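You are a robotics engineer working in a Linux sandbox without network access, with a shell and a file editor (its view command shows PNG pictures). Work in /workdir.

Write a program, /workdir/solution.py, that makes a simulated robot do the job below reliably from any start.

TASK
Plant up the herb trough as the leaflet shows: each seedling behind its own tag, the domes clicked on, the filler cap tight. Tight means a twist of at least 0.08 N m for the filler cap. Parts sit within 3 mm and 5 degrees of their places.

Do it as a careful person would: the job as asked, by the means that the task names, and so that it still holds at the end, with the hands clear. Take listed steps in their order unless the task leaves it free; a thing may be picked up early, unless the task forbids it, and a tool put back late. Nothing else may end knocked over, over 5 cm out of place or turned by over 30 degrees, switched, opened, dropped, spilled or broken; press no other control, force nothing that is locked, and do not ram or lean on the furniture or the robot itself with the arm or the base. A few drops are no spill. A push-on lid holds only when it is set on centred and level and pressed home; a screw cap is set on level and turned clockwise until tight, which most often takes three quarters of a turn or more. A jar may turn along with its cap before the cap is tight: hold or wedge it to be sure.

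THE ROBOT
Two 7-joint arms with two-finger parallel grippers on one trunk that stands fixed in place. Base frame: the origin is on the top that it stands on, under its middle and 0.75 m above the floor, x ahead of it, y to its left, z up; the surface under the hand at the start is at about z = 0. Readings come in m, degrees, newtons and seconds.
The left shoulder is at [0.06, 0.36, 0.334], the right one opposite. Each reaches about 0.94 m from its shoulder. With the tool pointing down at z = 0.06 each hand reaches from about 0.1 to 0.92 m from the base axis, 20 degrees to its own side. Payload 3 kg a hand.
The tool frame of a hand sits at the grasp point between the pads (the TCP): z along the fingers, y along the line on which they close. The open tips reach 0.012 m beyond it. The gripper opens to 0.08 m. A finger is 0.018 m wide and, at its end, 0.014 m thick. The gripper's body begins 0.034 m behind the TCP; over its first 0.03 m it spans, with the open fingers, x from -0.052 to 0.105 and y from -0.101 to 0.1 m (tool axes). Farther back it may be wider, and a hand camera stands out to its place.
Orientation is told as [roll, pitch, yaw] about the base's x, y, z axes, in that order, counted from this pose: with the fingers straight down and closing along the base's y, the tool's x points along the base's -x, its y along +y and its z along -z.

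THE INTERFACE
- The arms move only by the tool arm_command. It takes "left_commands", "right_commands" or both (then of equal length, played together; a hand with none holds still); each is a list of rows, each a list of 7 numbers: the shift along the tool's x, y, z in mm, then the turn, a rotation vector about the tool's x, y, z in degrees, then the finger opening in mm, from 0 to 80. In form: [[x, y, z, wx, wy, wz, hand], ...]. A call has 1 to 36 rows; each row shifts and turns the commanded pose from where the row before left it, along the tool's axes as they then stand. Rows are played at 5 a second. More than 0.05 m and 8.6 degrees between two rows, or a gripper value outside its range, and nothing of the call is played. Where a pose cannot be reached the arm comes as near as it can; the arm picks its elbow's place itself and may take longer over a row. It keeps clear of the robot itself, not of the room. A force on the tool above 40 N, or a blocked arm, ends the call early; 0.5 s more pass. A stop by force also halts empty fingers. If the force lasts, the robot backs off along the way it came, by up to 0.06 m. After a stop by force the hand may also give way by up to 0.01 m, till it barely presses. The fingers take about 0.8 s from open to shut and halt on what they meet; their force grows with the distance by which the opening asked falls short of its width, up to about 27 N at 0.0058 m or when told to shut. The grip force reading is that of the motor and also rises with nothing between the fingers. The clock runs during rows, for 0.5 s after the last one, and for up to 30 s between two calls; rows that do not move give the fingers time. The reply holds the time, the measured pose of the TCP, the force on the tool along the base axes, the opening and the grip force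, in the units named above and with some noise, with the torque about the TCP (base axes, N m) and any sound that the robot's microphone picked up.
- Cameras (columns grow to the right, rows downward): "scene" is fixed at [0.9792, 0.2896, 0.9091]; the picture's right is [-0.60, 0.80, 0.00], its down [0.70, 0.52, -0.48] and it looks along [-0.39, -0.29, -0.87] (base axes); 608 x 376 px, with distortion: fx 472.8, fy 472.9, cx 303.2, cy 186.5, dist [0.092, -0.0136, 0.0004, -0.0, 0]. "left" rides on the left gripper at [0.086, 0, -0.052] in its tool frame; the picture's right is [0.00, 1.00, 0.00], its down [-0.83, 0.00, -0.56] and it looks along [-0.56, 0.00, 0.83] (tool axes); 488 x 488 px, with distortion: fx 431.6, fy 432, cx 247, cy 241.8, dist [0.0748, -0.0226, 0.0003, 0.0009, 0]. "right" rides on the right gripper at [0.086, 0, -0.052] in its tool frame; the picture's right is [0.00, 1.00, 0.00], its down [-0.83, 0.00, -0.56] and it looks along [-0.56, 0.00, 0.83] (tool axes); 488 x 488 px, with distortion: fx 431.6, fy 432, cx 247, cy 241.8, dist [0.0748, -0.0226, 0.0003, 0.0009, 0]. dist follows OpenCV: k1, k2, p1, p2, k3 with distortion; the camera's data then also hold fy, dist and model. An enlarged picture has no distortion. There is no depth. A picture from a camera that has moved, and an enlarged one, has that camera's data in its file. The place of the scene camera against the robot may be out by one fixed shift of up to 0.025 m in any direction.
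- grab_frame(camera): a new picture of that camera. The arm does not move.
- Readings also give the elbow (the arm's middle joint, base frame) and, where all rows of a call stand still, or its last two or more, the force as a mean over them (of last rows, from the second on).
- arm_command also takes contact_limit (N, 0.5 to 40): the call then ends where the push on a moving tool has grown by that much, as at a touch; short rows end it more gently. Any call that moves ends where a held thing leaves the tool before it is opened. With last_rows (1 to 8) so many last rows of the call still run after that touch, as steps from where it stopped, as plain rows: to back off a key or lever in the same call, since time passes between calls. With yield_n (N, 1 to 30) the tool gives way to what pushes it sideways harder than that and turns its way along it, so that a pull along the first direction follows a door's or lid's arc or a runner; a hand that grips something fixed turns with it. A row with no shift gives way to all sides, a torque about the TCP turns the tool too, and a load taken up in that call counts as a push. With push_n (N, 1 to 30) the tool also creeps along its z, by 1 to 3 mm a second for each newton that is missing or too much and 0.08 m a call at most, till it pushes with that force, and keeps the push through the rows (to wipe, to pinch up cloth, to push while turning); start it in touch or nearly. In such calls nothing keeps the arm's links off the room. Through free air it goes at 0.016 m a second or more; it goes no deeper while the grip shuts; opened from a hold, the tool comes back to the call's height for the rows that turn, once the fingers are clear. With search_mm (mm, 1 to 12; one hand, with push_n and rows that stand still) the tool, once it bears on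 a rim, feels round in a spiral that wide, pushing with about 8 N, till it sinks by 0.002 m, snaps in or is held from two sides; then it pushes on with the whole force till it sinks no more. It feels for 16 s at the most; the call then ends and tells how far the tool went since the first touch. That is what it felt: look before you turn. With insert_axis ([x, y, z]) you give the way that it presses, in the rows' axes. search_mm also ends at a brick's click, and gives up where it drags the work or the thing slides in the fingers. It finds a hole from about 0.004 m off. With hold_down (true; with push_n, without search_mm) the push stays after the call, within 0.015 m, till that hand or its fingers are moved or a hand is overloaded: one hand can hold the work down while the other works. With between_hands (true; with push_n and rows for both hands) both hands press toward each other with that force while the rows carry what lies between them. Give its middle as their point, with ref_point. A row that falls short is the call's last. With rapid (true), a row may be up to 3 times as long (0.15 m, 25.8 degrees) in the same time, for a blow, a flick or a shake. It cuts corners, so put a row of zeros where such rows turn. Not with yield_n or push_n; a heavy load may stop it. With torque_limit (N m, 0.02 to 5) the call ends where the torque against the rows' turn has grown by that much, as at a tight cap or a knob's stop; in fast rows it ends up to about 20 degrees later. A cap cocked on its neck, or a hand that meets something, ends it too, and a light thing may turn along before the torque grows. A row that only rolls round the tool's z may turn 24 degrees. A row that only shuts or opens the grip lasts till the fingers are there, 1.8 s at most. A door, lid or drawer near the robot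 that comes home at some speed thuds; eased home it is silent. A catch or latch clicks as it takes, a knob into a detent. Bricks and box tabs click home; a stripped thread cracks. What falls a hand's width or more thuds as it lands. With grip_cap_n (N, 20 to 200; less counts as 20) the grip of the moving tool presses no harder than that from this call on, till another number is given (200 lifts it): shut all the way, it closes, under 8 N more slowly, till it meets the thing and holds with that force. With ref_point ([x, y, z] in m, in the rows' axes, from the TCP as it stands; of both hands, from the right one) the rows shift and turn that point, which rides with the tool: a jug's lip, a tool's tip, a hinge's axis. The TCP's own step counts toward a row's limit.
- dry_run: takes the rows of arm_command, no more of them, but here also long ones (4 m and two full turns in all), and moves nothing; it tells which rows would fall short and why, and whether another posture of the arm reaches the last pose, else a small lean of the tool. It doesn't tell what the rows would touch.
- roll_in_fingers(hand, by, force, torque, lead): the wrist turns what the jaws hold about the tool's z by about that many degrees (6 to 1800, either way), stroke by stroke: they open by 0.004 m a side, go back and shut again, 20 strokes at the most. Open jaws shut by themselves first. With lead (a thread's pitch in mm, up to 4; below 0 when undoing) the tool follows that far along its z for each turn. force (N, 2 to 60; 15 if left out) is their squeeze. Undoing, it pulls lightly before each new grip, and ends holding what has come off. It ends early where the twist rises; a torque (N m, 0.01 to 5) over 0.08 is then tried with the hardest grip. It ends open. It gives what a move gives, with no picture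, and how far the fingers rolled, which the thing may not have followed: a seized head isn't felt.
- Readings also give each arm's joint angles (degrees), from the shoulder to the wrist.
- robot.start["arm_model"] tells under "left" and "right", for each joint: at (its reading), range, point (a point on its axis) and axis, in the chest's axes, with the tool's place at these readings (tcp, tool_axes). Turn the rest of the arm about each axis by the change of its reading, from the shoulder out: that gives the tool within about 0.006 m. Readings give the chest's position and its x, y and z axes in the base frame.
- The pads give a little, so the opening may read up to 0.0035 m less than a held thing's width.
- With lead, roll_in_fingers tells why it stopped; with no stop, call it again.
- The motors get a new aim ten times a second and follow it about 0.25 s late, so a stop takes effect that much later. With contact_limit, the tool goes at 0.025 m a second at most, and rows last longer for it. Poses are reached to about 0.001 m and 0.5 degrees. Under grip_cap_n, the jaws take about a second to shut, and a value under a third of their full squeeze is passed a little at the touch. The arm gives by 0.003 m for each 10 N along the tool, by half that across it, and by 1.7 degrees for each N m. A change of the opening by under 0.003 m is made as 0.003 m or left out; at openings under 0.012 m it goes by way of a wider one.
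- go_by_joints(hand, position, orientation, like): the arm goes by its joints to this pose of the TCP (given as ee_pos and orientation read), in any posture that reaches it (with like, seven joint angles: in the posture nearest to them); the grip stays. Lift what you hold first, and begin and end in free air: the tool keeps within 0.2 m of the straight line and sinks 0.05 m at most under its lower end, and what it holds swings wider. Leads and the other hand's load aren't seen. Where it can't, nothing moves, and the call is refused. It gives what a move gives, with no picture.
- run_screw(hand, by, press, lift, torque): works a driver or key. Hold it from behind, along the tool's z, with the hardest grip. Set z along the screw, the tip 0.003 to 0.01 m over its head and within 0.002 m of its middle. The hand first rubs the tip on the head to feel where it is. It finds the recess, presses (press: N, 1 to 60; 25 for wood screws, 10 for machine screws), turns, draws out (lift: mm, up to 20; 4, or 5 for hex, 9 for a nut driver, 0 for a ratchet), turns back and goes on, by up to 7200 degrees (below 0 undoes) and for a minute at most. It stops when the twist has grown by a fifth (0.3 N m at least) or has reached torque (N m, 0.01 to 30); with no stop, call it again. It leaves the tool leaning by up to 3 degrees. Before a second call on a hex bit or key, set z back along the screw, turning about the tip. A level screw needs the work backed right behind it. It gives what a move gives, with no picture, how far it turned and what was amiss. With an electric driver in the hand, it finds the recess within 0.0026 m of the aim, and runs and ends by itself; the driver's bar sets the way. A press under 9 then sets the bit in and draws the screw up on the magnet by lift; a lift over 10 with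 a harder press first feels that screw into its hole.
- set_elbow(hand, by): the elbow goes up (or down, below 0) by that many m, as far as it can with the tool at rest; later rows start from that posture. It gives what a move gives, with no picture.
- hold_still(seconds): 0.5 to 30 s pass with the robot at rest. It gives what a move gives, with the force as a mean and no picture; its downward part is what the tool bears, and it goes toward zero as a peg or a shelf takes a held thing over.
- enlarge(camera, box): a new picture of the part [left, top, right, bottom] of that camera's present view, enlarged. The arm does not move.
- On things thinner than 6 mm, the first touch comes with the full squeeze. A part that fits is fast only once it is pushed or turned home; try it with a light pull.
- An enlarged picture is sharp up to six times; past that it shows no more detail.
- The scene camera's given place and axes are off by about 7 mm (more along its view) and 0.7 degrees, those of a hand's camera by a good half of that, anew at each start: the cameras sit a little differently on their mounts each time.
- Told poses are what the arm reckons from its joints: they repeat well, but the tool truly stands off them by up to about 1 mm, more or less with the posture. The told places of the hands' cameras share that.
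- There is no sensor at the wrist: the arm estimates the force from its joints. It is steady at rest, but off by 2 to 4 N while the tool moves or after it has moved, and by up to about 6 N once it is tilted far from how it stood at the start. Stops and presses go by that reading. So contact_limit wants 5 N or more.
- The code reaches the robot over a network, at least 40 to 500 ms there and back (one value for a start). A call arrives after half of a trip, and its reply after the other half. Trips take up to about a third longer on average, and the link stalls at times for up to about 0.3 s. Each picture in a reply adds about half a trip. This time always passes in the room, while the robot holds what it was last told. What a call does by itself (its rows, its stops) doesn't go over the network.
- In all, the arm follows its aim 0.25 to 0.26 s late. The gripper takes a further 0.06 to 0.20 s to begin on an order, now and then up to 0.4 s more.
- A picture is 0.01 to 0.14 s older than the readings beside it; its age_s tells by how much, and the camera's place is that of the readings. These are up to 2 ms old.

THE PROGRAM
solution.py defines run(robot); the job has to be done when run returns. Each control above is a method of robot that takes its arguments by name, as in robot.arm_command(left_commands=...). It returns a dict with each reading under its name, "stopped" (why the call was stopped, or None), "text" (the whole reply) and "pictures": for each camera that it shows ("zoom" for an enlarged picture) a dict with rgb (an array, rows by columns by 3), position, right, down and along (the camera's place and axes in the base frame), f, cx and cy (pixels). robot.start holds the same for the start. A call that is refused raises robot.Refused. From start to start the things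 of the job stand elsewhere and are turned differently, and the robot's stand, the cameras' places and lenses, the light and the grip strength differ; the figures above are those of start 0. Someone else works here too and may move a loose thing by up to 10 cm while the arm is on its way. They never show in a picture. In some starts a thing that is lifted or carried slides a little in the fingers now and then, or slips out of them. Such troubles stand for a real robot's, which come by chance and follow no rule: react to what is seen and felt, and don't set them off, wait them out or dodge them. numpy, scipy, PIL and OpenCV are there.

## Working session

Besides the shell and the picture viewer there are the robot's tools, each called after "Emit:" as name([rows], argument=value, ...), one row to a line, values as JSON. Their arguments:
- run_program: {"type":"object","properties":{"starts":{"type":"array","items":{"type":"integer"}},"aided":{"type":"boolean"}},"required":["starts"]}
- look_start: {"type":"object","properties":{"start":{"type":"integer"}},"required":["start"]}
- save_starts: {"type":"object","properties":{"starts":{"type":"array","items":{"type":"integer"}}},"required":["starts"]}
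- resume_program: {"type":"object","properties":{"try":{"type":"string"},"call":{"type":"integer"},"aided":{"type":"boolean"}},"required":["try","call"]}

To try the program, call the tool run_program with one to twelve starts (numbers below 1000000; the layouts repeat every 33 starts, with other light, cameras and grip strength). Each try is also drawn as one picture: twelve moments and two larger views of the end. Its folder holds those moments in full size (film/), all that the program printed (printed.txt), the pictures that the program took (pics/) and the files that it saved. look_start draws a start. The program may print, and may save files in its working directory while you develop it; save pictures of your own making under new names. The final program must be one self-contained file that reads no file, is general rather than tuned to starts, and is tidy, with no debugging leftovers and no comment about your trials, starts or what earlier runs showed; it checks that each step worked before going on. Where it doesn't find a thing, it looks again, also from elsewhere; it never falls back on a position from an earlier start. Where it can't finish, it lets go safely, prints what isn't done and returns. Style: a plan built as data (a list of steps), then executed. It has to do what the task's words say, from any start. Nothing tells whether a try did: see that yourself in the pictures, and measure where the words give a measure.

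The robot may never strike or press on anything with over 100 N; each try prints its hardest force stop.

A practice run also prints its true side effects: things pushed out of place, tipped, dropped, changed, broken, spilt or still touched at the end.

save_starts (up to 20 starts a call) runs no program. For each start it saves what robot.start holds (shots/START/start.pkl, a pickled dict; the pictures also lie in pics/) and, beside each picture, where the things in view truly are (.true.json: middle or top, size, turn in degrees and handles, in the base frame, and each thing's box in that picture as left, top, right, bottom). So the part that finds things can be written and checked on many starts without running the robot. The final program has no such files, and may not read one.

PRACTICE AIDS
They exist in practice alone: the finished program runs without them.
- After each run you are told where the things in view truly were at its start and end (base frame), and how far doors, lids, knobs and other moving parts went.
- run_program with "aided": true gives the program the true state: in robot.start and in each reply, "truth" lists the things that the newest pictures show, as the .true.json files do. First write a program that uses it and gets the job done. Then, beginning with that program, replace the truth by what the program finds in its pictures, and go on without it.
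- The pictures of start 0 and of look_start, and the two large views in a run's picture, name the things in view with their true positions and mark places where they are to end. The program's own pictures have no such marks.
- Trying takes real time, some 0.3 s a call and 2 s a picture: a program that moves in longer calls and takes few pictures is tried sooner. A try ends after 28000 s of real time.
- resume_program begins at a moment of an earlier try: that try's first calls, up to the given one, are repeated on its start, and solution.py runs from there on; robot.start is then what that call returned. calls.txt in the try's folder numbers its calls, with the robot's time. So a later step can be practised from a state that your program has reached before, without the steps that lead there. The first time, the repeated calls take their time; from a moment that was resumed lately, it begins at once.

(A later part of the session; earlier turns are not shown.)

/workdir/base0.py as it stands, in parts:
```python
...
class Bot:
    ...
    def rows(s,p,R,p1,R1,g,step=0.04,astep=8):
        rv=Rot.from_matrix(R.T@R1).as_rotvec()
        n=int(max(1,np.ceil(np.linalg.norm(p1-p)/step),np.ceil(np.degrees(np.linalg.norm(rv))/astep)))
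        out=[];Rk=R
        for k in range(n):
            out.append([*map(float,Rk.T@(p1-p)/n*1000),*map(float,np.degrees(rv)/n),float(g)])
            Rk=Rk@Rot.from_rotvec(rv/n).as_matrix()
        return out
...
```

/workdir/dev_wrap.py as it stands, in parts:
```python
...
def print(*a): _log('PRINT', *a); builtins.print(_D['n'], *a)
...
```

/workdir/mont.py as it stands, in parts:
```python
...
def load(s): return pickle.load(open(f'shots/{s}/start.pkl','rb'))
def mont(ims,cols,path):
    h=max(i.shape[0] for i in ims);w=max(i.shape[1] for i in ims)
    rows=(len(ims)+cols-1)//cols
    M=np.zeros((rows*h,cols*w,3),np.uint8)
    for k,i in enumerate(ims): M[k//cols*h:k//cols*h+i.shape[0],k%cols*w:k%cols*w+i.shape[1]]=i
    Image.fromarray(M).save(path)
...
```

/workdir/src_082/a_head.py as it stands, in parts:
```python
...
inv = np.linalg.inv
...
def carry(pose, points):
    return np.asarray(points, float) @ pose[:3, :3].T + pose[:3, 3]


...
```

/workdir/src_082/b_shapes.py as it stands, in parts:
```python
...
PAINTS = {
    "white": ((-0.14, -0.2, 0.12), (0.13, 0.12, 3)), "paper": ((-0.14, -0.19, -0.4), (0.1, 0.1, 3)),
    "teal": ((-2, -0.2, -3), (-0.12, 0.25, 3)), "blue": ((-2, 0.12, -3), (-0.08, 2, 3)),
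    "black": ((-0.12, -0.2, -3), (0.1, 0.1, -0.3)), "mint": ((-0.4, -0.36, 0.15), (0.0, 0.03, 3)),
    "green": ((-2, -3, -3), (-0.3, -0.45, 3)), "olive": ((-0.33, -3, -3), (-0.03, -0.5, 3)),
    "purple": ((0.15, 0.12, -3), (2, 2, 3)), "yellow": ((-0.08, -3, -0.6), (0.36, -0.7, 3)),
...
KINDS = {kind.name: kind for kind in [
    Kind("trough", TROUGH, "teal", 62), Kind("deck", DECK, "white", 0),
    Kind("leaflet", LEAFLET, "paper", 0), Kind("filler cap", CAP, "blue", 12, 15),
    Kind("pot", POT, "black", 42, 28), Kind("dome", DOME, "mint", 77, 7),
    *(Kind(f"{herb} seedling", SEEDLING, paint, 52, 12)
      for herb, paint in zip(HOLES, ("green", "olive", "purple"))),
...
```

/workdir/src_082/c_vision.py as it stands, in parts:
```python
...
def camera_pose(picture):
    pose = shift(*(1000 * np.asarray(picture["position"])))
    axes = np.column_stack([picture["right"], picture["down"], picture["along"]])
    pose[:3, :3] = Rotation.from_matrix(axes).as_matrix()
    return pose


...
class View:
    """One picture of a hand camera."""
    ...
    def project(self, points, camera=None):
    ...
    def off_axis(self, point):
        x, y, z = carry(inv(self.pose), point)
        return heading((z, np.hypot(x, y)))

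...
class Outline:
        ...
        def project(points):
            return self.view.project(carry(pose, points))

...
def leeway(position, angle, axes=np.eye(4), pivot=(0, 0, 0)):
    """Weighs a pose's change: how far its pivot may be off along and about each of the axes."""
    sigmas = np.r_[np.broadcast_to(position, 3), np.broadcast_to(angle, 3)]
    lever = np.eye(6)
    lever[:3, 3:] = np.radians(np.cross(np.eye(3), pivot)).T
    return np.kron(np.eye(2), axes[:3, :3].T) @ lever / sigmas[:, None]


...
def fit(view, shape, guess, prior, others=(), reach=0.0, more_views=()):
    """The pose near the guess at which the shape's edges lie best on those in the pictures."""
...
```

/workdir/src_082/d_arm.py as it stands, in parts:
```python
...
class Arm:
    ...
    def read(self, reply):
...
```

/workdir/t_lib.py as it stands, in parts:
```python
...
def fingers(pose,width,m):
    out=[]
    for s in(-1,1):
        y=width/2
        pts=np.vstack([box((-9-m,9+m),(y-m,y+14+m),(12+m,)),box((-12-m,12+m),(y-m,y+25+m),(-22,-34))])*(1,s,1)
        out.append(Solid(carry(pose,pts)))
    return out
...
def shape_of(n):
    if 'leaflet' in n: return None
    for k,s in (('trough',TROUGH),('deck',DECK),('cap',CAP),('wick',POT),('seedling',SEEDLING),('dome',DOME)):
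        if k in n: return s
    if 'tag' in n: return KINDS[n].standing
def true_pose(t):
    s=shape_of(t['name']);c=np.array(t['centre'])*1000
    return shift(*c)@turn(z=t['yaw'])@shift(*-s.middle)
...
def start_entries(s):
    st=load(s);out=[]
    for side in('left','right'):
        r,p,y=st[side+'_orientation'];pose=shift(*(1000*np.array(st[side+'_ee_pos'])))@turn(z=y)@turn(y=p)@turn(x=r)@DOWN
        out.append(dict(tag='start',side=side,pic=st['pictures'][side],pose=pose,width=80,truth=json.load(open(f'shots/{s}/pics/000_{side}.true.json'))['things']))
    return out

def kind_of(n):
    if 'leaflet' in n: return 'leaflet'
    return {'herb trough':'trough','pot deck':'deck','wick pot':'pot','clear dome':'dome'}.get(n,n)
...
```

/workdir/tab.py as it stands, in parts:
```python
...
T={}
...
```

```bash
cd /workdir && cat src/d_arm.py; ls runs | awk -F_ '{print $2}' | sort -u | wc -l; cat runs/082_start402300/calls.txt | head -30
```

```text
# ---------------------------------------------------------------- arms

WRIST_MIDDLE = {"left": -45.0, "right": 45.0}
WRIST_SWING = 150.0
UPPER_ARM, FOREARM = 326.6, 392.8
STRETCH = (235.0, 712.0)  # least and greatest distance from the shoulder to the wrist
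TALL = 170.0  # things above this height may get in the way of the forearm
GIVE = 0.45  # mm that the arm gives for each newton along the tool
BODY = ([(-23, -104, -110), (23, 104, -32)], [(-54, -20, -110), (-23, 20, -43)],
        [(23, -23, -110), (113, 23, -46)], [(84, -23, -46), (107, 23, -38)],
        [(-65, -65, -290), (65, 65, -110)])  # boxes round the gripper, the camera and the wrist
BODY_CORNERS = np.vstack([box(*np.transpose(each)) for each in BODY])


def finger_points(width, side, margin):
    y = np.array([-margin, 14 + margin, 25 + margin]) + width / 2
    return np.vstack([box((-9 - margin, 9 + margin), side * y[:2], (12 + margin,)),
                      box((-11 - margin, 11 + margin), side * y[::2], (-22, -34))])


def hand_boxes(width):
    """Low and high corners of boxes round the fingers and the hand's body (tool frame)."""
    y = width / 2
    fingers = [np.sort([(-9, side * y, top), (9, side * (y + thick), bottom)], axis=0)
               for side in (-1, 1) for thick, top, bottom in ((14, 12, -6), (19, -6, -14),
                                                              (25, -14, -34))]
    return [*fingers, *BODY]


def clearance(pose, boxes, obstacles):
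    """Least distance from these boxes of a hand at that pose to the obstacles, up to 30 mm."""
    boxes, points = np.array(boxes)[..., None], carry(inv(pose), obstacles).T.copy()
    near = (points > boxes.min(axis=(0, 1)) - 30) & (points < boxes.max(axis=(0, 1)) + 30)
    points = points.compress(near.all(axis=0), axis=1)
    gaps = (np.maximum(low - points, points - high) for low, high in boxes)
    return min((norm(gap.clip(0, None), axis=0) + gap.max(axis=0).clip(None, 0)).min(initial=30.0)
               for gap in gaps)


class Arm:
    """One arm with its gripper and camera."""

    def __init__(self, robot, side):
        self.robot, self.side = robot, side
        self.load, self.grasp = None, None  # the held thing, and its pose in the tool frame
        self.hold, self.origin = None, None  # how it is held, and where it may be put back
        self.read(robot.start)
        self.opening = 80.0
        self.shoulder = 1000 * np.add(robot.start["chest position"],
                                      robot.start["arm_model"][side]["point"][0])
        self.rest = shift(400, 1.55 * self.shoulder[1], 360) @ DOWN
        self.mount = inv(self.pose) @ camera_pose(robot.start["pictures"][side])
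        self.trim = None  # how the camera truly sits against its told place

    def arrive(self, pose):
        self.pose = pose
        if self.load:
            self.load.pose = pose @ self.grasp

    def read(self, reply):
        roll, pitch, yaw = reply[self.side + "_orientation"]
        self.arrive(shift(*(1000 * np.array(reply[self.side + "_ee_pos"])))
                    @ turn(z=yaw) @ turn(y=pitch) @ turn(x=roll) @ DOWN)
        self.joints = np.array(reply[self.side + "_joint angles"])
        self.force = np.array(reply[self.side + "_contact_force"])
        self.width = 1000 * reply[self.side + "_grip_width"]
        self.stopped = reply["stopped"] or ""
        self.text = reply["text"]

    def fingers(self, margin):
        return [Solid(carry(self.pose, finger_points(self.width, side, margin)))
                for side in (-1, 1)]

    def look(self, *other_fingers):
        picture = self.robot.grab_frame(camera=self.side)["pictures"][self.side]
        self.arrive(camera_pose(picture) @ inv(self.mount))
        margin, trim = (7.0, np.eye(4)) if self.trim is None else (0.7, self.trim)
        return View(picture, trim, [*self.fingers(margin), *other_fingers])

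    def above(self, pose):
        return self.pose[2, 3] - pose[2, 3]

    def azimuth(self, pose):
        return heading(pose[:3, 3] - self.shoulder)

    def facing(self, place, yaw, pitch, distance):
        """The tool pose from which the camera looks at that place."""
        tool = turn(z=yaw) @ turn(y=pitch) @ DOWN
        return shift(*(place[:3, 3] - carry(tool @ self.mount, [0, 0, distance]))) @ tool

    def wrist(self, pose):
        """Where the wrist's middle joint is."""
        axis, homeward = pose[:3, 2], (self.shoulder - pose[:3, 3]) * (1, 1, 0)
        aside = homeward - (homeward @ axis) * axis
        return carry(pose, [0, 0, -207]) + 88 * aside / norm(aside)

    def elbow_room(self, pose, obstacles):
        """Least distance from the arm's middle line, elbow up, to tall things, up to 190 mm."""
        wrist = self.wrist(pose)
        way = wrist - self.shoulder
        along = way * (UPPER_ARM ** 2 - FOREARM ** 2 + way @ way) / (2 * way @ way)
        up = np.cross(np.cross(way, (0, 0, 1)), way)
        rise = np.sqrt(max(UPPER_ARM ** 2 - along @ along, 0))
        elbow = self.shoulder + along + rise * up / norm(up)
        line = np.vstack([np.linspace(self.shoulder, elbow, 8)[3:], np.linspace(elbow, wrist, 10)])
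        return cdist(line, obstacles[obstacles[:, 2] > TALL]).min(initial=190.0)

    def wrist_turn(self, pose):
        """Roughly how far the last joint stands from the middle of its range."""
        return wrapped(yaw_of(pose @ DOWN) - self.azimuth(pose) - WRIST_MIDDLE[self.side])

    def strain(self, pose):
        """0 for a pose that is easy to reach, 1 or more at the arm's limits."""
        to_shoulder = self.shoulder - carry(pose, [0, 0, -207])
        along = to_shoulder @ pose[:3, 2]
        stretch = np.hypot(along, norm(to_shoulder - along * pose[:3, 2]) - 88)
        return max(abs(2 * (stretch - STRETCH[0]) / np.ptp(STRETCH) - 1) ** 4,
                   (self.wrist_turn(pose) / WRIST_SWING) ** 2)

    def between(self, start, goal, step, ease=False):
        """Poses on the way to the goal, turning the way round that the wrist allows."""
        leans = [lean_and_yaw(pose @ DOWN)[0] for pose in (start, goal)]
        yaws = [self.wrist_turn(pose) + self.azimuth(pose) + WRIST_MIDDLE[self.side]
                for pose in (start, goal)]
        way = goal[:3, 3] - start[:3, 3]
        angle = abs(yaws[1] - yaws[0]) + norm(leans[1] - leans[0])
        rows = max(norm(way) / step, angle / min(8.0, step), 1e-3)
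        shares = np.linspace(0, 1, int(np.ceil(rows * (np.pi / 2 if ease else 1))) + 1)[1:]
        if ease:
            shares = (1 - np.cos(np.pi * shares)) / 2
        return [shift(*(start[:3, 3] + s * way)) @ turn(*(leans[0] + s * (leans[1] - leans[0])))
                @ turn(z=yaws[0] + s * (yaws[1] - yaws[0])) @ DOWN for s in shares]

    def route(self, goals, step, ease=False):
        """Poses through the goals, ending on the arm's raster of whole mm and half degrees."""
        way, angles = (goals[-1] - self.pose)[:3, 3], turn_of(goals[-1] @ inv(self.pose))
        whole = np.r_[way.round(), (2 * angles).round() / 2]
        poses = [self.pose]
        for goal in [*goals[:-1], nudged(self.pose, whole)]:
            poses += self.between(poses[-1], goal, step, ease)
        return poses[1:]

    def commands(self, start, poses):
        steps = [inv(a) @ b for a, b in zip([start, *poses], poses)]
        rows = [np.r_[step[:3, 3], turn_of(step), self.opening].tolist() for step in steps]
        return {self.side + "_commands": rows}

    def can_reach(self, *goals):
        poses = [self.pose]
        for goal in goals:
            poses += self.between(poses[-1], goal, 40.0)[::-3][::-1]
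        return "fall short" not in self.robot.dry_run(**self.commands(self.pose, poses[1:]))["text"]

    def play(self, poses, **options):
        """Goes through these poses, until something stops the arm."""
        poses = [self.pose, *poses]
        for first in range(0, len(poses) - 1, 36):
            commands = self.commands(poses[first], poses[first + 1:first + 37])
            self.read(self.robot.arm_command(**commands, **options))
            if self.stopped:
                break

    def move(self, *goals):
        """Moves through free air."""
        for _ in range(2):
            route = self.route(goals, 30.0 if self.load else 45.0, ease=True)
            self.play(route + route[-1:])
            goals, off = goals[-1:], inv(self.pose) @ goals[-1]
            if self.stopped or norm(off[:3, 3]) > 20 or norm(turn_of(off)) > 6:
                raise Trouble(self.stopped or f"the {self.side} hand fell short of its goal")
            if norm(off[:3, 3]) < 5 and norm(turn_of(off)) < 2:
                break

    def untwist(self, obstacles):
        """Brings a wandering elbow back up, if there is room for the tool to dip meanwhile."""
        base, shoulder, twist, *rest = map(float, self.joints)
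        dips = [shift(z=-drop) @ self.pose for drop in span(0, twist ** 2 / 90, 25)]
        if abs(twist) > 25 and all(
                dip[2, 3] > 80 and clearance(dip, hand_boxes(80), obstacles) > 20 for dip in dips):
            angles = Rotation.from_matrix((self.pose @ DOWN)[:3, :3]).as_euler("xyz", degrees=True)
            with suppress(self.robot.Refused):
                self.read(self.robot.go_by_joints(
                    hand=self.side, position=(self.pose[:3, 3] / 1000).tolist(),
                    orientation=angles.tolist(), like=[base + twist, shoulder, 0.0, *rest]))

    def lower(self, goal, step, limit):
        """Moves slowly, and tells whether a push of so many newtons ended the move."""
        self.play(self.route([goal], step), contact_limit=limit)
        return bool(self.stopped)

    def jiggle(self, reach, swing, force):
        """Presses lightly while circling and twisting a little, so that a part finds its way in."""
        shares = np.linspace(0, 1, 36)
        sizes = np.minimum(1.3 * shares, 5 * (1 - shares))
        self.play([self.pose @ shift(size * reach * np.cos(angle), size * reach * np.sin(angle))
                   @ turn(z=size * swing * np.sin(0.6 * angle))
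                   for size, angle in zip(sizes, 7 * np.pi * shares)], push_n=force)

    def roll(self, **options):
        """Turns what is held in the fingers, and gives the angle."""
        reply = self.robot.roll_in_fingers(hand=self.side, **options)
        self.read(reply)
        self.opening = min(self.width, 80.0)
        return reply.get("fingers rolled", 0.0)

    def grip(self, opening):
        self.opening = float(opening)
        self.play([self.pose] * 3)
        if self.stopped:
            self.play([self.pose] * 3)

    def pinch(self, width):
        """Closes lightly on a soft thing of that width.

        The jaws squeeze hard if asked for much less than the width, and make small changes only
        by chance, so they are asked for a little less again and again until they bear on it.
        """
        for less in np.linspace(0.85, 2.8, 13):
            for self.opening in (width + 3.0, float(width - less)):
                self.play([self.pose])
            if width - 4.5 < self.width < width - 1.95:
                self.grip(self.width + 0.6)
                if width - 4.5 < self.width < width - 1.85:
                    break
146
1 1.6 s arm_command
2 5.2 s arm_command
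3 5.3 s grab_frame
4 8.4 s arm_command
5 8.4 s grab_frame
6 11.1 s arm_command
7 11.2 s grab_frame
8 14.3 s arm_command
9 18.9 s arm_command
10 19.0 s grab_frame
11 20.9 s go_by_joints
12 23.7 s arm_command
13 23.8 s grab_frame
14 39.8 s arm_command
15 43.0 s arm_command
16 43.1 s grab_frame
17 46.8 s arm_command
18 46.9 s grab_frame
19 50.1 s arm_command
20 50.2 s grab_frame
21 52.9 s arm_command
22 53.0 s grab_frame
23 60.9 s arm_command
24 62.3 s go_by_joints
25 66.8 s arm_command
26 66.8 s grab_frame
27 69.3 s arm_command
28 69.4 s grab_frame
29 72.1 s arm_command
30 72.2 s grab_frame
```

```bash
cd /workdir && cat > t_wb.py <<'E'
from t_lib import *
import os
def runs():
    out={}
    for d in sorted(glob.glob('runs/*_start*')):
        if len(glob.glob(d+'/pics/*.png'))>20 and int(d[5:8])>=22 and open(d+'/calls.txt').read().count('grab_frame')>20:
            out[int(d.split('start')[1].split('_')[0]) if d.split('start')[1].isdigit() else d]=d
    return {k:v for k,v in out.items() if isinstance(k,int)}
def P(f):
    p={k:np.array(v) if isinstance(v,list) else v for k,v in json.load(open(f[:-3]+'json')).items()};p['rgb']=cv2.imread(f)[...,::-1].copy();return p
def fcol(rgb):
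    l=np.log(rgb.astype(np.float32)+12);a=np.vstack([l[395:470,5:60].reshape(-1,3),l[395:470,440:483].reshape(-1,3)])
    return np.median(a[:,::2]-a[:,1:2],axis=0),np.median(a)
if __name__=='__main__':
    rs=runs();print(len(rs));rows=[]
    for s,d in rs.items():
        for side in('left','right'):
            fs=sorted(glob.glob(d+f'/pics/*_{side}.png'))[:3]
            c=np.array([fcol(cv2.imread(f)[...,::-1])[0] for f in fs]);rows.append((c[0,0],s,side,c.ravel()))
    rows.sort(key=lambda r:r[0])
    for r in rows[:8]+rows[-12:]: print(r[1:])
    a=np.array([r[3] for r in rows]);print(a.mean(0),a.std(0),a.min(0),a.max(0),(a[:,2:4]-a[:,:2]).std(0),(a[:,4:6]-a[:,2:4]).std(0),np.corrcoef(a[:,0],a[:,1]))
E
python3 t_wb.py; ls runs | tail -5; ls runs | grep -v '^[0-9]*_start[0-9]*$' | head
```

```text
146
(16, 'right', array([-0.2 , -0.23, -0.18, -0.24, -0.18, -0.22], dtype=float32))
(57, 'right', array([-0.01, -0.03,  0.01, -0.04,  0.02, -0.05], dtype=float32))
(7, 'right', array([-0.01, -0.05,  0.01, -0.02,  0.01, -0.02], dtype=float32))
(7, 'left', array([ 0.  , -0.05,  0.  , -0.03,  0.  , -0.03], dtype=float32))
(1, 'right', array([ 0.  , -0.04,  0.  , -0.04,  0.  , -0.04], dtype=float32))
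(57, 'left', array([ 0.  , -0.03,  0.  , -0.02,  0.  , -0.05], dtype=float32))
(196555, 'left', array([ 0.  , -0.09, -0.01, -0.06, -0.02, -0.06], dtype=float32))
(22166, 'right', array([ 0.  , -0.04, -0.04,  0.  , -0.03,  0.  ], dtype=float32))
(481157, 'left', array([ 0.15, -0.18,  0.08, -0.11,  0.08, -0.1 ], dtype=float32))
(765736, 'left', array([ 0.15, -0.18,  0.1 , -0.1 ,  0.11, -0.11], dtype=float32))
(108807, 'right', array([ 0.15, -0.16,  0.11, -0.1 ,  0.11, -0.11], dtype=float32))
(733100, 'right', array([ 0.15, -0.18,  0.12, -0.13,  0.13, -0.14], dtype=float32))
(109487, 'left', array([ 0.16, -0.19,  0.11, -0.13,  0.11, -0.13], dtype=float32))
(67, 'left', array([ 0.16, -0.2 ,  0.11, -0.1 ,  0.13, -0.12], dtype=float32))
(275008, 'left', array([ 0.16, -0.14,  0.12, -0.08,  0.12, -0.09], dtype=float32))
(402300, 'right', array([ 0.16, -0.12,  0.14, -0.09,  0.14, -0.1 ], dtype=float32))
(79, 'left', array([ 0.16, -0.2 ,  0.11, -0.12,  0.14, -0.16], dtype=float32))
(11, 'left', array([ 0.17, -0.18,  0.11, -0.12,  0.11, -0.11], dtype=float32))
(233130, 'left', array([ 0.23, -0.2 ,  0.16, -0.12,  0.15, -0.11], dtype=float32))
(414533, 'right', array([ 0.24, -0.24,  0.05, -0.06,  0.06, -0.06], dtype=float32))
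082_start609095
082_start765736
082_start776963
082_start864458
082_start884671Traceback (most recent call last):
  File "/workdir/t_wb.py", line 22, in <module>
    a=np.array([r[3] for r in rows]);print(a.mean(0),a.std(0),a.min(0),a.max(0),(a[:,2:4]-a[:,:2]).std(0),(a[:,4:6]-a[:,2:4]).std(0),np.corrcoef(a[:,0],a[:,1]))
ValueError: setting an array element with a sequence. The requested array has an inhomogeneous shape after 1 dimensions. The detected shape was (292,) + inhomogeneous part.
```

```bash
cd /workdir && cat tab.py; sed -n 1,260p src/e_job.py
```

```text
import json,collections
T={}
for s in range(33):
    th={}
    for c in ['scene','left','right']:
        for t in json.load(open(f'shots/{s}/pics/000_{c}.true.json'))['things']:
            th[(t['name'],tuple(t['centre']))]=t
    T[s]=list(th.values())
if __name__=='__main__':
  names=collections.Counter(t['name'] for s in T for t in T[s]); print(names)
  print(set(k for s in T for t in T[s] for k in t))
  for n in ['herb trough','pot deck','wick pot','filler cap','clear dome']:
    print(n)
    for s in T:
        print(s,' | '.join(f"{int(t['centre'][0]*1000)},{int(t['centre'][1]*1000)},{int(t['centre'][2]*1000)} y{t['yaw']:.0f}"+(f" t{t['tilt']}" if t['tilt'] else '') for t in T[s] if t['name']==n))


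# ---------------------------------------------------------------- the job

@dataclass(frozen=True)
class Hold:
    """A way of taking a part between the fingers."""
    at: tuple  # the point on the part down to which the fingertips reach
    openings: tuple  # of the fingers, as they come and as they let go
    widths: tuple  # least and greatest opening that is read while the part is held
    leans: tuple = (0,)  # the tool's tilts on the part, about the line on which the fingers close
    spins: tuple = ()  # the tool's yaws on the part; none for a round part, which takes any
    bite: float = 7.0  # how far leaning fingers reach past the part's axis
    twist: float = 0.0  # the tool's turn about its own axis after that
    aside: float = 0.0  # how far off the part's axis the fingers close, to take it by its wall

    def tool(self, spin, lean):
        """The tool's pose on the part."""
        rise = self.bite * np.cos(np.radians(lean)) + 9 * abs(np.sin(np.radians(lean)))
        return (shift(*self.at) @ shift(z=rise) @ turn(z=spin) @ turn(y=lean)
                @ shift(0, self.aside, 12 - self.bite) @ turn(z=self.twist) @ DOWN)


@dataclass(frozen=True)
class Handling:
    """How a sort of part is taken and set in."""
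    fasten: object  # the Job method that takes it the last stretch into its seat
    depth: float  # how far it sinks past what stands around its seat
    play: float  # how far off its foot may be as it enters
    fitting: Hold  # for setting it in
    shifting: tuple = ()  # holds for moving it to a better place
    passing: Hold = None  # for picking it up fallen and passing it to the other hand


@dataclass(frozen=True)
class Step:
    """One part to be fitted."""
    part: str
    seat: tuple  # where it belongs: on the deck, or for the deck on the trough
    handling: Handling


@dataclass
class Grip:
    """A chosen way of taking a thing."""
    arm: Arm
    thing: Thing
    hold: Hold
    grasp: np.ndarray  # the thing's pose in the tool frame


LOOKOUTS = (  # rounds of the survey: the camera's distance and slant, and the places to look at
    (500, 0, ((500, -140), (390, -330), (520, -450), (470, 110), (510, 290))),
    (500, 0, ((270, -420), (640, -300), (380, -130), (620, -80))),
    (400, -20, ((590, 120), (590, 300), (420, 200), (560, 440))),
    (400, -20, ((520, -620), (550, -400), (550, -200), (550, -10))),
    (500, 0, ((300, 100), (300, 350), (660, 200), (660, -500))),
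)
ROUND_VIEWS = ((0, 55, 260), (75, 0, 230), (-75, 0, 230), (0, 20, 340))  # yaw, pitch, distance
SLANTS = (0, -10, 10, -20, 20, -30, 30, -40, -55)
ALL_ROUND = tuple(range(0, 360, 15))
POKE = Hold((0, 0, 0), (0, 0), (0, 0), (0, -15, 15, 35), ALL_ROUND, bite=0)  # with shut fingers
BIASES = (0.0, 0.0, 1.3, -1.3)
ATTEMPTS = 9


class Job:
    def __init__(self, robot):
        self.robot, self.scene = robot, Scene()
        self.troubles = (Trouble, robot.Refused, ValueError, cv2.error)
        self.arms = [Arm(robot, side) for side in ("left", "right")]
        self.shunned = []  # tool poses at which a grip has failed in this step

    # ---- getting about

    def travel(self, arm, goal):
        """Goes up, across at the lowest height that clears all things, and down to the goal.

        Where the hand has little room on its way down, it goes slowly and stops at a touch.
        """
        hand = boxes = hand_boxes(arm.width if arm.load else arm.opening)
        obstacles = self.scene.obstacles(arm.load)
        if arm.load:
            corners = carry(arm.grasp, arm.load.shape.corners)
            boxes = [*hand, (corners.min(axis=0), corners.max(axis=0))]
        else:
            arm.untwist(obstacles)
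        lowest = min(arm.pose[2, 3], goal[2, 3])
        for height in np.arange(lowest, max(lowest, 420) + 1, 15):
            start, end = (at_height(pose, max(height, pose[2, 3])) for pose in (arm.pose, goal))
            if all(clearance(pose, boxes, obstacles) > 16 and arm.elbow_room(pose, obstacles) > 100
                   for pose in [start] + arm.between(start, end, 20.0)):
                break
        if all(clearance(pose, hand, obstacles) > 9 for pose in arm.between(end, goal, 10.0)):
            return arm.move(start, end, goal)
        arm.move(start, end)
        if arm.lower(goal, 4.0, 8):
            raise Trouble(f"the {arm.side} hand met something on its way down")

    def call_on(self, arm):
        """Takes any other arm out of this one's way."""
        for other in self.arms:
            if other is not arm and apart(other.pose, other.rest) > 30:
                self.travel(other, other.rest)
        return arm

    def nearest_arm(self, pose):
        """The nearest arm; one with an empty hand and a calibrated camera is preferred."""
        return min(self.arms, key=lambda arm: (
            bool(arm.load), norm(pose[:3, 3] - arm.shoulder) + 200 * (arm.trim is None)))

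    # ---- looking

    def view_from(self, arm, poses):
        """Takes a picture from the first of these poses that is clear and well within reach."""
        obstacles = self.scene.obstacles()
        pose = min(poses, key=lambda pose: (
            clearance(pose, hand_boxes(80), obstacles) < 25 or arm.elbow_room(pose, obstacles) < 90,
            max(arm.strain(pose), 0.82)))
        arm.opening = 80.0
        self.travel(self.call_on(arm), pose)
        return arm.look()

    def view_from_above(self, place, distance, slant=0):
        arm, ground = self.nearest_arm(place), at_height(place, 0)
        pitch = tilt_of(arm.mount) + slant
        return self.view_from(arm, [
            arm.facing(ground, arm.azimuth(ground), pitch + more, distance + extra)
            for extra in (0, 60, 120) for more in SLANTS if slant + more >= -40])

    def views_round(self, arm, place):
        """Pictures of a place from several sides."""
        for aside, pitch, distance in ROUND_VIEWS:
            yaws = [arm.azimuth(place) + share * (aside + WRIST_MIDDLE[arm.side] / 3)
                    for share in (1, 0.7, 0.4)]
            yield self.view_from(arm, [arm.facing(place, yaw, max(pitch + slant, -15), distance)
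                                       for slant in SLANTS for yaw in yaws])

    def survey(self, wanted):
        """Looks over the table, from more and more places, until these things are found."""
        for distance, slant, places in LOOKOUTS:
            if any(thing.pose is None for thing in wanted):
                self.scene.take_in(*[self.view_from_above(shift(*place), distance, slant)
                                     for place in places])

    def locate(self, thing):
        """Makes sure of a thing's place from straight above it; searches for it if it is gone."""
        self.scene.phantoms.clear()
        for _ in range(6):
            self.survey([thing])
            last = thing.pose
            if last is None:
                break
            for distance, slant in ((310 + thing.shape.radius / 2, 0), (420, -20), (500, 0)):
                view = self.view_from_above(last, distance, slant)
                if thing in self.scene.take_in(view):
                    break
            else:
                thing.pose, view = last, None
            if apart(thing.pose, last) < 30:
                if self.inspect(thing, view):
                    return
                self.scene.phantoms.append(middle_of(thing))
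                thing.pose = None
        raise Trouble(f"the {thing.kind.name} is not to be seen")

    def inspect(self, thing, view):
        """Whether the thing is there, given the picture that showed it from above, if any did.

        One that rests askew is measured from several sides, since one view can't tell its tilt.
        """
        views = [view] if view else []
        if askew(thing):
            views = list(self.views_round(self.nearest_arm(thing.pose), shift(*middle_of(thing))))
            sighting = fit_from_all_sides(views, thing.shape, thing.pose,
                                          self.scene.known(thing, self.scene.trough))
            painted = sum(bears_paint(each, sighting.pose, thing.kind) for each in views)
            mistaken = any(coincides(sighting, thing.kind, other) for other in self.scene.known()
                           if other.shape is thing.shape and other.state == "seated")
            if sighting.score < (0.65 if thing.shape is DOME else 0.45) or painted < 2 or mistaken:
                return False
            thing.pose = sighting.pose
        if views and thing.shape is CAP:
            thing.pose = ends_told_apart(views, thing.pose)
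        return bool(views)

    def locate_trough(self):
        """Makes sure of the trough's place; the side with the emblem faces away from the robot."""
        trough, deck = self.scene.trough, self.scene.deck
        if deck.state == "seated":
            with suppress(Strayed):
                return self.sight_deck(self.view_from_above(deck.pose, 340))
        trough.state = "loose"
        self.locate(trough)
        trough.pose = shift(*trough.pose[:2, 3]) @ turn(z=yaw_of(trough.pose) % 180)
        trough.state = "fixed"
        if deck.state == "seated":
            self.scene.move_deck(trough.pose @ shift(z=DECK_LEVEL))
            self.sight_deck(self.view_from_above(deck.pose, 340), reach=16)

    def calibrate(self, arm):
        """Finds how the camera sits on its mount, from views of the deck from several sides."""
        deck = self.scene.deck
        others = self.scene.known(deck, self.scene.trough)
        sightings = [fit_afresh(view, DECK, deck.pose, leeway(15, 1), others, reach=16)
                     for view in self.views_round(arm, deck.pose)]
        sightings = [sighting for sighting in sightings if sighting.score > 0.7]
        if len(sightings) < 3:
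            raise Trouble("the deck is not where it was")
        arm.trim, pose = camera_trim(sightings)
        self.scene.move_deck(pose)

    def sight_deck(self, view, reach=7):
        """Refreshes the seated deck's place from a close view."""
        deck, prior = self.scene.deck, leeway((3, 3, 0.4), (0.15, 0.15, 1.5))
        others = self.scene.known(deck, self.scene.trough)
        sighting = max((fit(view, DECK, deck.pose, prior, others, within) for within in (0, reach)),
                       key=score_of)
        if sighting.score < 0.5:
            raise Strayed("the trough is not where it was")
        self.scene.move_deck(sighting.pose)

    def sight_load(self, arm, view):
        """Refreshes how the held thing sits in the fingers.

        A small thing that hangs from them can only slide down. Others may swing as well, though
        that doesn't show on a tag whose edge is toward the camera.
        """
        def fit_from(pose, slides, swing):
            pivot = arm.pose[:3, 3] - pose[:3, 3]
            return fit(view, shape, pose, leeway(slides, (0.5, swing, 0.5), arm.pose, pivot))

        thing = arm.load
        hanging = thing.kind.small and tilt_of(thing.pose) < 10
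        shape = {SEEDLING: PINCHED, DOME: KNOB if hanging else DOME}.get(thing.shape, thing.shape)
        best = fit_from(thing.pose, (0.3, 0.7, 0.8), 0.4)
        if best.score < 0.85:
            swings = (0,) if hanging or arm.hold is TAGS.fitting else both_ways(0, 4, 9, 15)
            slips = [shift(z=-drop) @ arm.pose @ turn(y=swing) @ arm.grasp
                     for drop in (-3, 0, 3, 6, 9) for swing in swings]
            slips.sort(key=lambda pose: Outline(view, shape, pose, ()).slide(1.5))
            slipped = max((fit_from(pose, (0.3, 0.5, 2), 0.4 + max(swings) / 10)
                           for pose in slips[-3:]), key=score_of)
            if slipped.score > best.score + 0.1 + swing_between(slipped.pose, best.pose) / 100:
                best = slipped
        leafless = hanging and best.score < 0.6 and own_paint(view, best.pose, thing.kind) < 0.04
        if arm.width < 1 or (shape is PINCHED and (best.score < 0.35 or leafless)):
            on_deck = thing.kind.small and over_trough(thing.pose[:3, 3], self.scene.trough.pose)
            thing.pose = thing.shape.laid(thing.pose, DECK_LEVEL if on_deck else FLOOR)
            thing.state, arm.load = "loose", None
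            raise Trouble(f"the {thing.kind.name} has slipped out of the fingers")
        if best.score > 0.35:
            thing.pose, arm.grasp = best.pose, inv(arm.pose) @ best.pose

    # ---- choosing a grip

    def merit(self, arm, tool, opening, around):
        """How well the arm can work at that pose among these obstacles; -inf if not at all."""
        body, tips = (carry(tool, points)[:, 2].min() for points in (
            BODY_CORNERS, box((-9, 9), both_ways(opening / 2 + 14), (12,))))
```

```bash
cd /workdir && cat > t_wb2.py <<'E'
from t_wb import *
from multiprocessing import Pool
MOUNT=None
def views(d):
    global MOUNT
    if MOUNT is None:
        e=start_entries(0)[0];MOUNT=inv(e['pose'])@camera_pose(e['pic'])
    fs=sorted(f for f in glob.glob(d+'/pics/*.png') if '/000_' not in f and ('left' in f or 'right' in f))[:5]
    out=[]
    for f in fs:
        p=P(f);p['side']='left' if 'left' in f else 'right';out.append((p,camera_pose(p)@inv(MOUNT)))
    return out
def mk(p,pose): return View(p,np.eye(4),fingers(pose,80,7))
def one(a):
    s,d=a;rows=[]
    for p,pose in views(d):
        v=mk(p,pose);fc,fl=fcol(p['rgb'])
        soft=cv2.GaussianBlur(v.log,(0,0),.8);hues=soft[...,::2]-soft[...,1:2];light=soft.mean(2);raw=np.dstack([hues,light-np.median(light)])
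        viv=np.percentile(hues[...,1],15)
        for t in T[s%33]:
            n=kind_of(t['name'])
            if n not in KINDS or n=='leaflet': continue
            sh=shape_of(t['name']);g=true_pose(t)
            if v.off_axis(g[:3,3])>30: continue
            sg=fit(v,sh,g,leeway((10,10,1),(.5,.5,3)),(),9);sg=fit(v,sh,sg.pose,leeway((10,10,1),(.5,.5,3)))
            if sg.score<.62 or sg.outline.seen<.75: continue
            px=v.project(carry(sg.pose,KINDS[n].shape.solids[0].points));area=np.zeros(light.shape,np.uint8)
            cv2.fillConvexPoly(area,cv2.convexHull(px.round().astype(np.int32)),1);c=raw[area>0]
            c=c[np.random.default_rng(0).permutation(len(c))[:400]]
            rows.append(dict(s=s,side=p['side'],n=n,c=c,fc=fc,fl=fl,viv=viv,score=sg.score,med=np.median(hues,axis=(0,1))))
    return rows
if __name__=='__main__':
    cv2.setNumThreads(1)
    with Pool(2) as p: rows=sum(p.map(one,list(runs().items())),[])
    pickle.dump(rows,open('wb.pkl','wb'));print(len(rows))
E
time python3 t_wb2.py
cat > t_wb3.py <<'E'
from t_lib import *
rows=pickle.load(open('wb.pkl','rb'))
def share(r,paint,k=0,ref=(.06,-.07)):
    off=k*(r['fc']-ref);viv=np.clip((r['viv']-off[1])/-.4,.7,1.1);c=r['c'].copy();c[:,:2]=(c[:,:2]-off)/viv
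    lo,hi=np.array(paint);return ((c>=lo)&(c<=hi)).all(1).mean(),np.median(c,0)
if __name__=='__main__':
  fc=np.array([r['fc'] for r in rows]);print('fc',fc.mean(0),fc.std(0),fc.min(0),fc.max(0))
  for n,kd in KINDS.items():
    q=[r for r in rows if r['n']==n]
    if not q: continue
    print(n,len(q),PAINTS[kd.paint])
    for k in(0,.7,1):
        x=[share(r,PAINTS[kd.paint],k) for r in q];sh=np.array([a for a,_ in x]);m=np.array([b for _,b in x]);o=sh.argsort()
        print('  k',k,'share',np.percentile(sh,[0,1,5,50]),'med',m.mean(0),'sd',m.std(0).round(3).tolist(),m.min(0),m.max(0),[q[i]['s'] for i in o[:3]])
E
python3 t_wb3.py | sed 's/\(0\.[0-9][0-9][0-9]\)[0-9]*/\1/g'
```

```text
3438
fc [ 0.05 -0.06] [0.03 0.03] [-0.04 -0.16] [0.42 0.05]
trough 117 ((-2, -0.2, -3), (-0.12, 0.25, 3))
  k 0 share [0.1  0.1  0.13 0.95] med [-0.32  0.04 -0.14] sd [0.131, 0.050, 0.194] [-0.53 -0.09 -0.33] [0.04 0.17 0.58] [17, 26, 17]
  k 0.7 share [0.1  0.1  0.13 0.94] med [-0.3   0.03 -0.14] sd [0.116, 0.034, 0.194] [-0.51 -0.08 -0.33] [0.05 0.08 0.58] [26, 17, 17]
  k 1 share [0.1  0.1  0.13 0.94] med [-0.29  0.02 -0.14] sd [0.115, 0.032, 0.194] [-0.56 -0.08 -0.33] [0.06 0.08 0.58] [26, 17, 17]
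deck 198 ((-0.14, -0.2, 0.12), (0.13, 0.12, 3))
  k 0 share [0.66 0.74 0.76 0.8 ] med [ 0.01 -0.02  0.55] sd [0.017, 0.021, 0.059] [-0.08 -0.08  0.23] [0.08 0.03 0.65] [5, 143134, 947499]
  k 0.7 share [0.   0.7  0.76 0.8 ] med [ 0.01 -0.03  0.55] sd [0.028, 0.024, 0.059] [-0.27 -0.09  0.23] [0.06 0.05 0.65] [556721, 5, 143134]
  k 1 share [0.   0.7  0.76 0.8 ] med [ 0.01 -0.03  0.55] sd [0.041, 0.032, 0.059] [-0.39 -0.11  0.23] [0.08 0.08 0.65] [556721, 5, 143134]
filler cap 375 ((-2, 0.12, -3), (-0.08, 2, 3))
  k 0 share [0.73 0.73 0.77 0.84] med [-0.38  0.42  0.  ] sd [0.094, 0.083, 0.104] [-0.63  0.2  -0.23] [-0.14  0.69  0.25] [312945, 34949, 14]
  k 0.7 share [0.72 0.75 0.78 0.83] med [-0.36  0.4   0.  ] sd [0.076, 0.054, 0.104] [-0.71  0.21 -0.23] [-0.16  0.53  0.25] [88, 312945, 157690]
  k 1 share [0.71 0.75 0.77 0.83] med [-0.35  0.39  0.  ] sd [0.078, 0.054, 0.104] [-0.83  0.19 -0.23] [-0.15  0.52  0.25] [88, 22, 20]
pot 794 ((-0.12, -0.2, -3), (0.1, 0.1, -0.3))
  k 0 share [0.   0.49 0.65 0.85] med [ 0.03 -0.07 -0.81] sd [0.032, 0.029, 0.089] [-0.06 -0.16 -1.28] [ 0.14  0.03 -0.57] [402300, 402300, 402300]
  k 0.7 share [0.05 0.63 0.68 0.84] med [ 0.03 -0.08 -0.81] sd [0.018, 0.014, 0.089] [-0.27 -0.12 -1.28] [ 0.08 -0.03 -0.57] [556721, 583220, 402300]
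  k 1 share [0.   0.63 0.68 0.84] med [ 0.04 -0.08 -0.81] sd [0.023, 0.013, 0.089] [-0.39 -0.13 -1.28] [ 0.07 -0.02 -0.57] [556721, 556721, 556721]
dome 633 ((-0.4, -0.36, 0.15), (0.0, 0.03, 3))
  k 0 share [0.04 0.18 0.41 0.65] med [-0.13 -0.17  0.27] sd [0.061, 0.030, 0.079] [-0.31 -0.26 -0.09] [ 0.05 -0.06  0.42] [233130, 233130, 275008]
  k 0.7 share [0.06 0.13 0.36 0.65] med [-0.12 -0.17  0.27] sd [0.052, 0.025, 0.079] [-0.26 -0.27 -0.09] [ 0.01 -0.06  0.42] [34, 78, 390718]
  k 1 share [0.03 0.1  0.27 0.65] med [-0.12 -0.17  0.27] sd [0.054, 0.025, 0.079] [-0.28 -0.27 -0.09] [ 0.02 -0.06  0.42] [34, 78, 390718]
basil seedling 269 ((-2, -3, -3), (-0.3, -0.45, 3))
  k 0 share [0.37 0.39 0.45 0.59] med [-0.38 -0.67 -0.27] sd [0.075, 0.043, 0.050] [-0.61 -0.81 -0.62] [-0.2  -0.46 -0.12] [233130, 656453, 109487]
  k 0.7 share [0.42 0.45 0.48 0.59] med [-0.37 -0.67 -0.27] sd [0.056, 0.039, 0.050] [-0.6  -0.79 -0.62] [-0.24 -0.45 -0.12] [16, 656453, 97]
  k 1 share [0.4  0.45 0.48 0.58] med [-0.37 -0.67 -0.27] sd [0.057, 0.039, 0.050] [-0.62 -0.79 -0.62] [-0.21 -0.45 -0.12] [16, 49, 97]
chive seedling 190 ((-0.33, -3, -3), (-0.03, -0.5, 3))
  k 0 share [0.12 0.14 0.17 0.28] med [ 0.05 -0.35 -0.56] sd [0.048, 0.081, 0.071] [-0.12 -0.59 -0.91] [ 0.16 -0.25 -0.4 ] [233130, 5, 215208]
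  k 0.7 share [0.12 0.15 0.18 0.28] med [ 0.06 -0.35 -0.56] sd [0.043, 0.081, 0.071] [-0.11 -0.61 -0.91] [ 0.13 -0.25 -0.4 ] [5, 215208, 943524]
  k 1 share [0.12 0.15 0.18 0.28] med [ 0.06 -0.35 -0.56] sd [0.043, 0.081, 0.071] [-0.11 -0.62 -0.91] [ 0.12 -0.25 -0.4 ] [5, 215208, 943524]
red kale seedling 270 ((0.15, 0.12, -3), (2, 2, 3))
  k 0 share [0.41 0.55 0.66 0.74] med [ 0.49  0.36 -0.47] sd [0.043, 0.085, 0.052] [ 0.35 -0.09 -0.56] [ 0.62  0.61 -0.25] [1, 17, 16]
  k 0.7 share [0.41 0.56 0.68 0.74] med [ 0.49  0.35 -0.47] sd [0.029, 0.057, 0.052] [ 0.36 -0.08 -0.56] [ 0.6   0.61 -0.25] [1, 17, 16]
  k 1 share [0.41 0.56 0.67 0.74] med [ 0.49  0.35 -0.47] sd [0.028, 0.057, 0.052] [ 0.36 -0.07 -0.56] [ 0.61  0.65 -0.25] [1, 17, 16]
basil tag 141 ((-2, -3, -3), (-0.12, -0.35, 3))
  k 0 share [0.36 0.41 0.43 0.55] med [-0.16 -0.54 -0.23] sd [0.052, 0.019, 0.054] [-0.32 -0.6  -0.41] [-0.02 -0.5  -0.09] [233130, 947147, 265074]
  k 0.7 share [0.43 0.44 0.47 0.55] med [-0.15 -0.54 -0.23] sd [0.035, 0.018, 0.054] [-0.23 -0.6  -0.41] [-0.05 -0.5  -0.09] [265074, 233130, 947147]
  k 1 share [0.44 0.45 0.46 0.54] med [-0.15 -0.54 -0.23] sd [0.035, 0.018, 0.054] [-0.27 -0.59 -0.41] [-0.06 -0.5  -0.09] [265074, 10, 39]
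chive tag 241 ((-0.08, -3, -0.6), (0.36, -0.7, 3))
  k 0 share [0.41 0.44 0.49 0.66] med [ 0.23 -0.85 -0.14] sd [0.034, 0.100, 0.101] [ 0.12 -1.57 -0.57] [ 0.32 -0.67  0.09] [233130, 21, 137134]
  k 0.7 share [0.45 0.47 0.5  0.67] med [ 0.23 -0.84 -0.14] sd [0.026, 0.087, 0.101] [ 0.16 -1.53 -0.57] [ 0.3  -0.69  0.09] [137134, 583220, 27]
  k 1 share [0.45 0.48 0.51 0.66] med [ 0.23 -0.84 -0.14] sd [0.026, 0.086, 0.101] [ 0.16 -1.51 -0.57] [ 0.31 -0.68  0.09] [137134, 27, 21]
red kale tag 210 ((0.15, 0.12, -3), (2, 2, 3))
  k 0 share [0.39 0.42 0.45 0.59] med [ 0.39  0.19 -0.27] sd [0.032, 0.068, 0.079] [ 0.32  0.06 -0.51] [ 0.54  0.6  -0.07] [233130, 32, 109487]
  k 0.7 share [0.46 0.49 0.51 0.58] med [ 0.4   0.18 -0.27] sd [0.020, 0.048, 0.079] [ 0.36  0.08 -0.51] [ 0.56  0.57 -0.07] [215208, 233130, 6]
  k 1 share [0.45 0.49 0.51 0.58] med [ 0.4   0.18 -0.27] sd [0.019, 0.048, 0.079] [ 0.36  0.08 -0.51] [ 0.57  0.56 -0.07] [215208, 10, 6]
real	1m30.050s
user	2m50.297s
sys	0m2.265s
```

```bash
cd /workdir && ls -d runs/*_start556721 runs/*_start16 && cat > t_wb4.py <<'E'
from t_wb3 import *
import collections
g=collections.defaultdict(dict)
for r in rows: g[r['s'],r['side']][tuple(r['fc'])]=1
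sp=[(np.ptp(np.array(list(v)),axis=0).max(),k,np.array(list(v)).ravel()) for k,v in g.items()];sp.sort(key=lambda a:-a[0])
for a in sp[:8]: print(a)
med={k:np.median(list(v),axis=0) for k,v in g.items()}
for n,kd in KINDS.items():
    q=[r for r in rows if r['n']==n and abs(r['fc'][0])<.25]
    if not q: continue
    f=np.array([med[r['s'],r['side']] for r in q])
    def top(r):
        c=r['c']
        return np.median(c[c[:,2]>=np.median(c[:,2])],0) if n=='dome' else np.median(c,0)
    m=np.array([top(r) for r in q])
    print(n,[np.polyfit(f[:,i]-f[:,i].mean(),m[:,i],1).round(2) for i in(0,1)],m.min(0),m.max(0))
q=[r for r in rows if abs(r['fc'][0])<.25];f=np.array([med[r['s'],r['side']] for r in q]);v=np.array([r['viv'] for r in q]);print(np.polyfit(f[:,1]-f[:,1].mean(),v,1),v.std(),v.min(),v.max())
E
python3 t_wb4.py; python3 - <<'E'
import sys;sys.path.insert(0,'/workdir')
import os;os.chdir('/workdir')
from t_wb2 import *
rs=runs();ims=[]
for s in(556721,233130,34):
    ims+=[cv2.resize(p['rgb'],(330,330),interpolation=cv2.INTER_AREA) for p,_ in views(rs[s])]
mont(ims,5,'v/a.png')
E
```

```text
runs/033_start16
runs/039_start16
runs/063_start16
runs/065_start16
runs/066_start16
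runs/072_start556721
(np.float32(0.37331247), (556721, 'right'), array([ 0.21, -0.07,  0.05, -0.04,  0.42, -0.07], dtype=float32))
(np.float32(0.10741329), (50, 'left'), array([ 0.03, -0.02,  0.07, -0.12], dtype=float32))
(np.float32(0.09354401), (1, 'left'), array([ 0.02, -0.04,  0.01, -0.03,  0.04, -0.1 ,  0.07, -0.13], dtype=float32))
(np.float32(0.05608964), (16, 'left'), array([ 0.02, -0.04,  0.  , -0.02,  0.  , -0.02, -0.02,  0.  ,  0.02, -0.06], dtype=float32))
(np.float32(0.04977894), (2, 'right'), array([ 0.09, -0.06,  0.09, -0.07,  0.14, -0.11], dtype=float32))
(np.float32(0.044534206), (108573, 'left'), array([ 0.07, -0.07,  0.09, -0.11], dtype=float32))
(np.float32(0.042972088), (273099, 'right'), array([ 0.04, -0.07,  0.06, -0.09,  0.08, -0.1 ], dtype=float32))
(np.float32(0.03925848), (13, 'left'), array([ 0.05, -0.06,  0.08, -0.1 ], dtype=float32))
trough [array([ 0.73, -0.29]), array([0.95, 0.03])] [-0.42 -0.09 -0.33] [0.04 0.12 0.58]
deck [array([0.28, 0.01]), array([ 0.31, -0.02])] [-0.08 -0.09  0.23] [0.08 0.02 0.65]
filler cap [array([ 0.75, -0.34]), array([0.81, 0.38])] [-0.5   0.21 -0.23] [-0.15  0.51  0.25]
pot [array([0.83, 0.03]), array([ 0.88, -0.06])] [-0.05 -0.17 -1.28] [ 0.14  0.02 -0.57]
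dome [array([ 0.66, -0.13]), array([ 0.88, -0.13])] [-0.25 -0.26 -0.02] [ 0.08 -0.    0.62]
basil seedling [array([ 0.77, -0.35]), array([ 1.15, -0.61])] [-0.48 -0.74 -0.62] [-0.19 -0.33 -0.12]
chive seedling [array([0.8 , 0.05]), array([ 1.16, -0.33])] [-0.1  -0.6  -0.91] [ 0.17 -0.2  -0.4 ]
red kale seedling [array([1.04, 0.44]), array([0.88, 0.33])] [ 0.25 -0.08 -0.56] [ 0.57  0.45 -0.25]
basil tag [array([ 0.94, -0.14]), array([ 1.09, -0.51])] [-0.24 -0.61 -0.41] [-0.02 -0.4  -0.09]
chive tag [array([0.91, 0.21]), array([ 0.78, -0.77])] [ 0.09 -1.11 -0.57] [ 0.3  -0.59  0.09]
red kale tag [array([0.96, 0.36]), array([0.95, 0.17])] [ 0.28  0.07 -0.51] [ 0.46  0.43 -0.07]
[ 0.94 -0.37] 0.03469392 -0.4704671 -0.26952505
```

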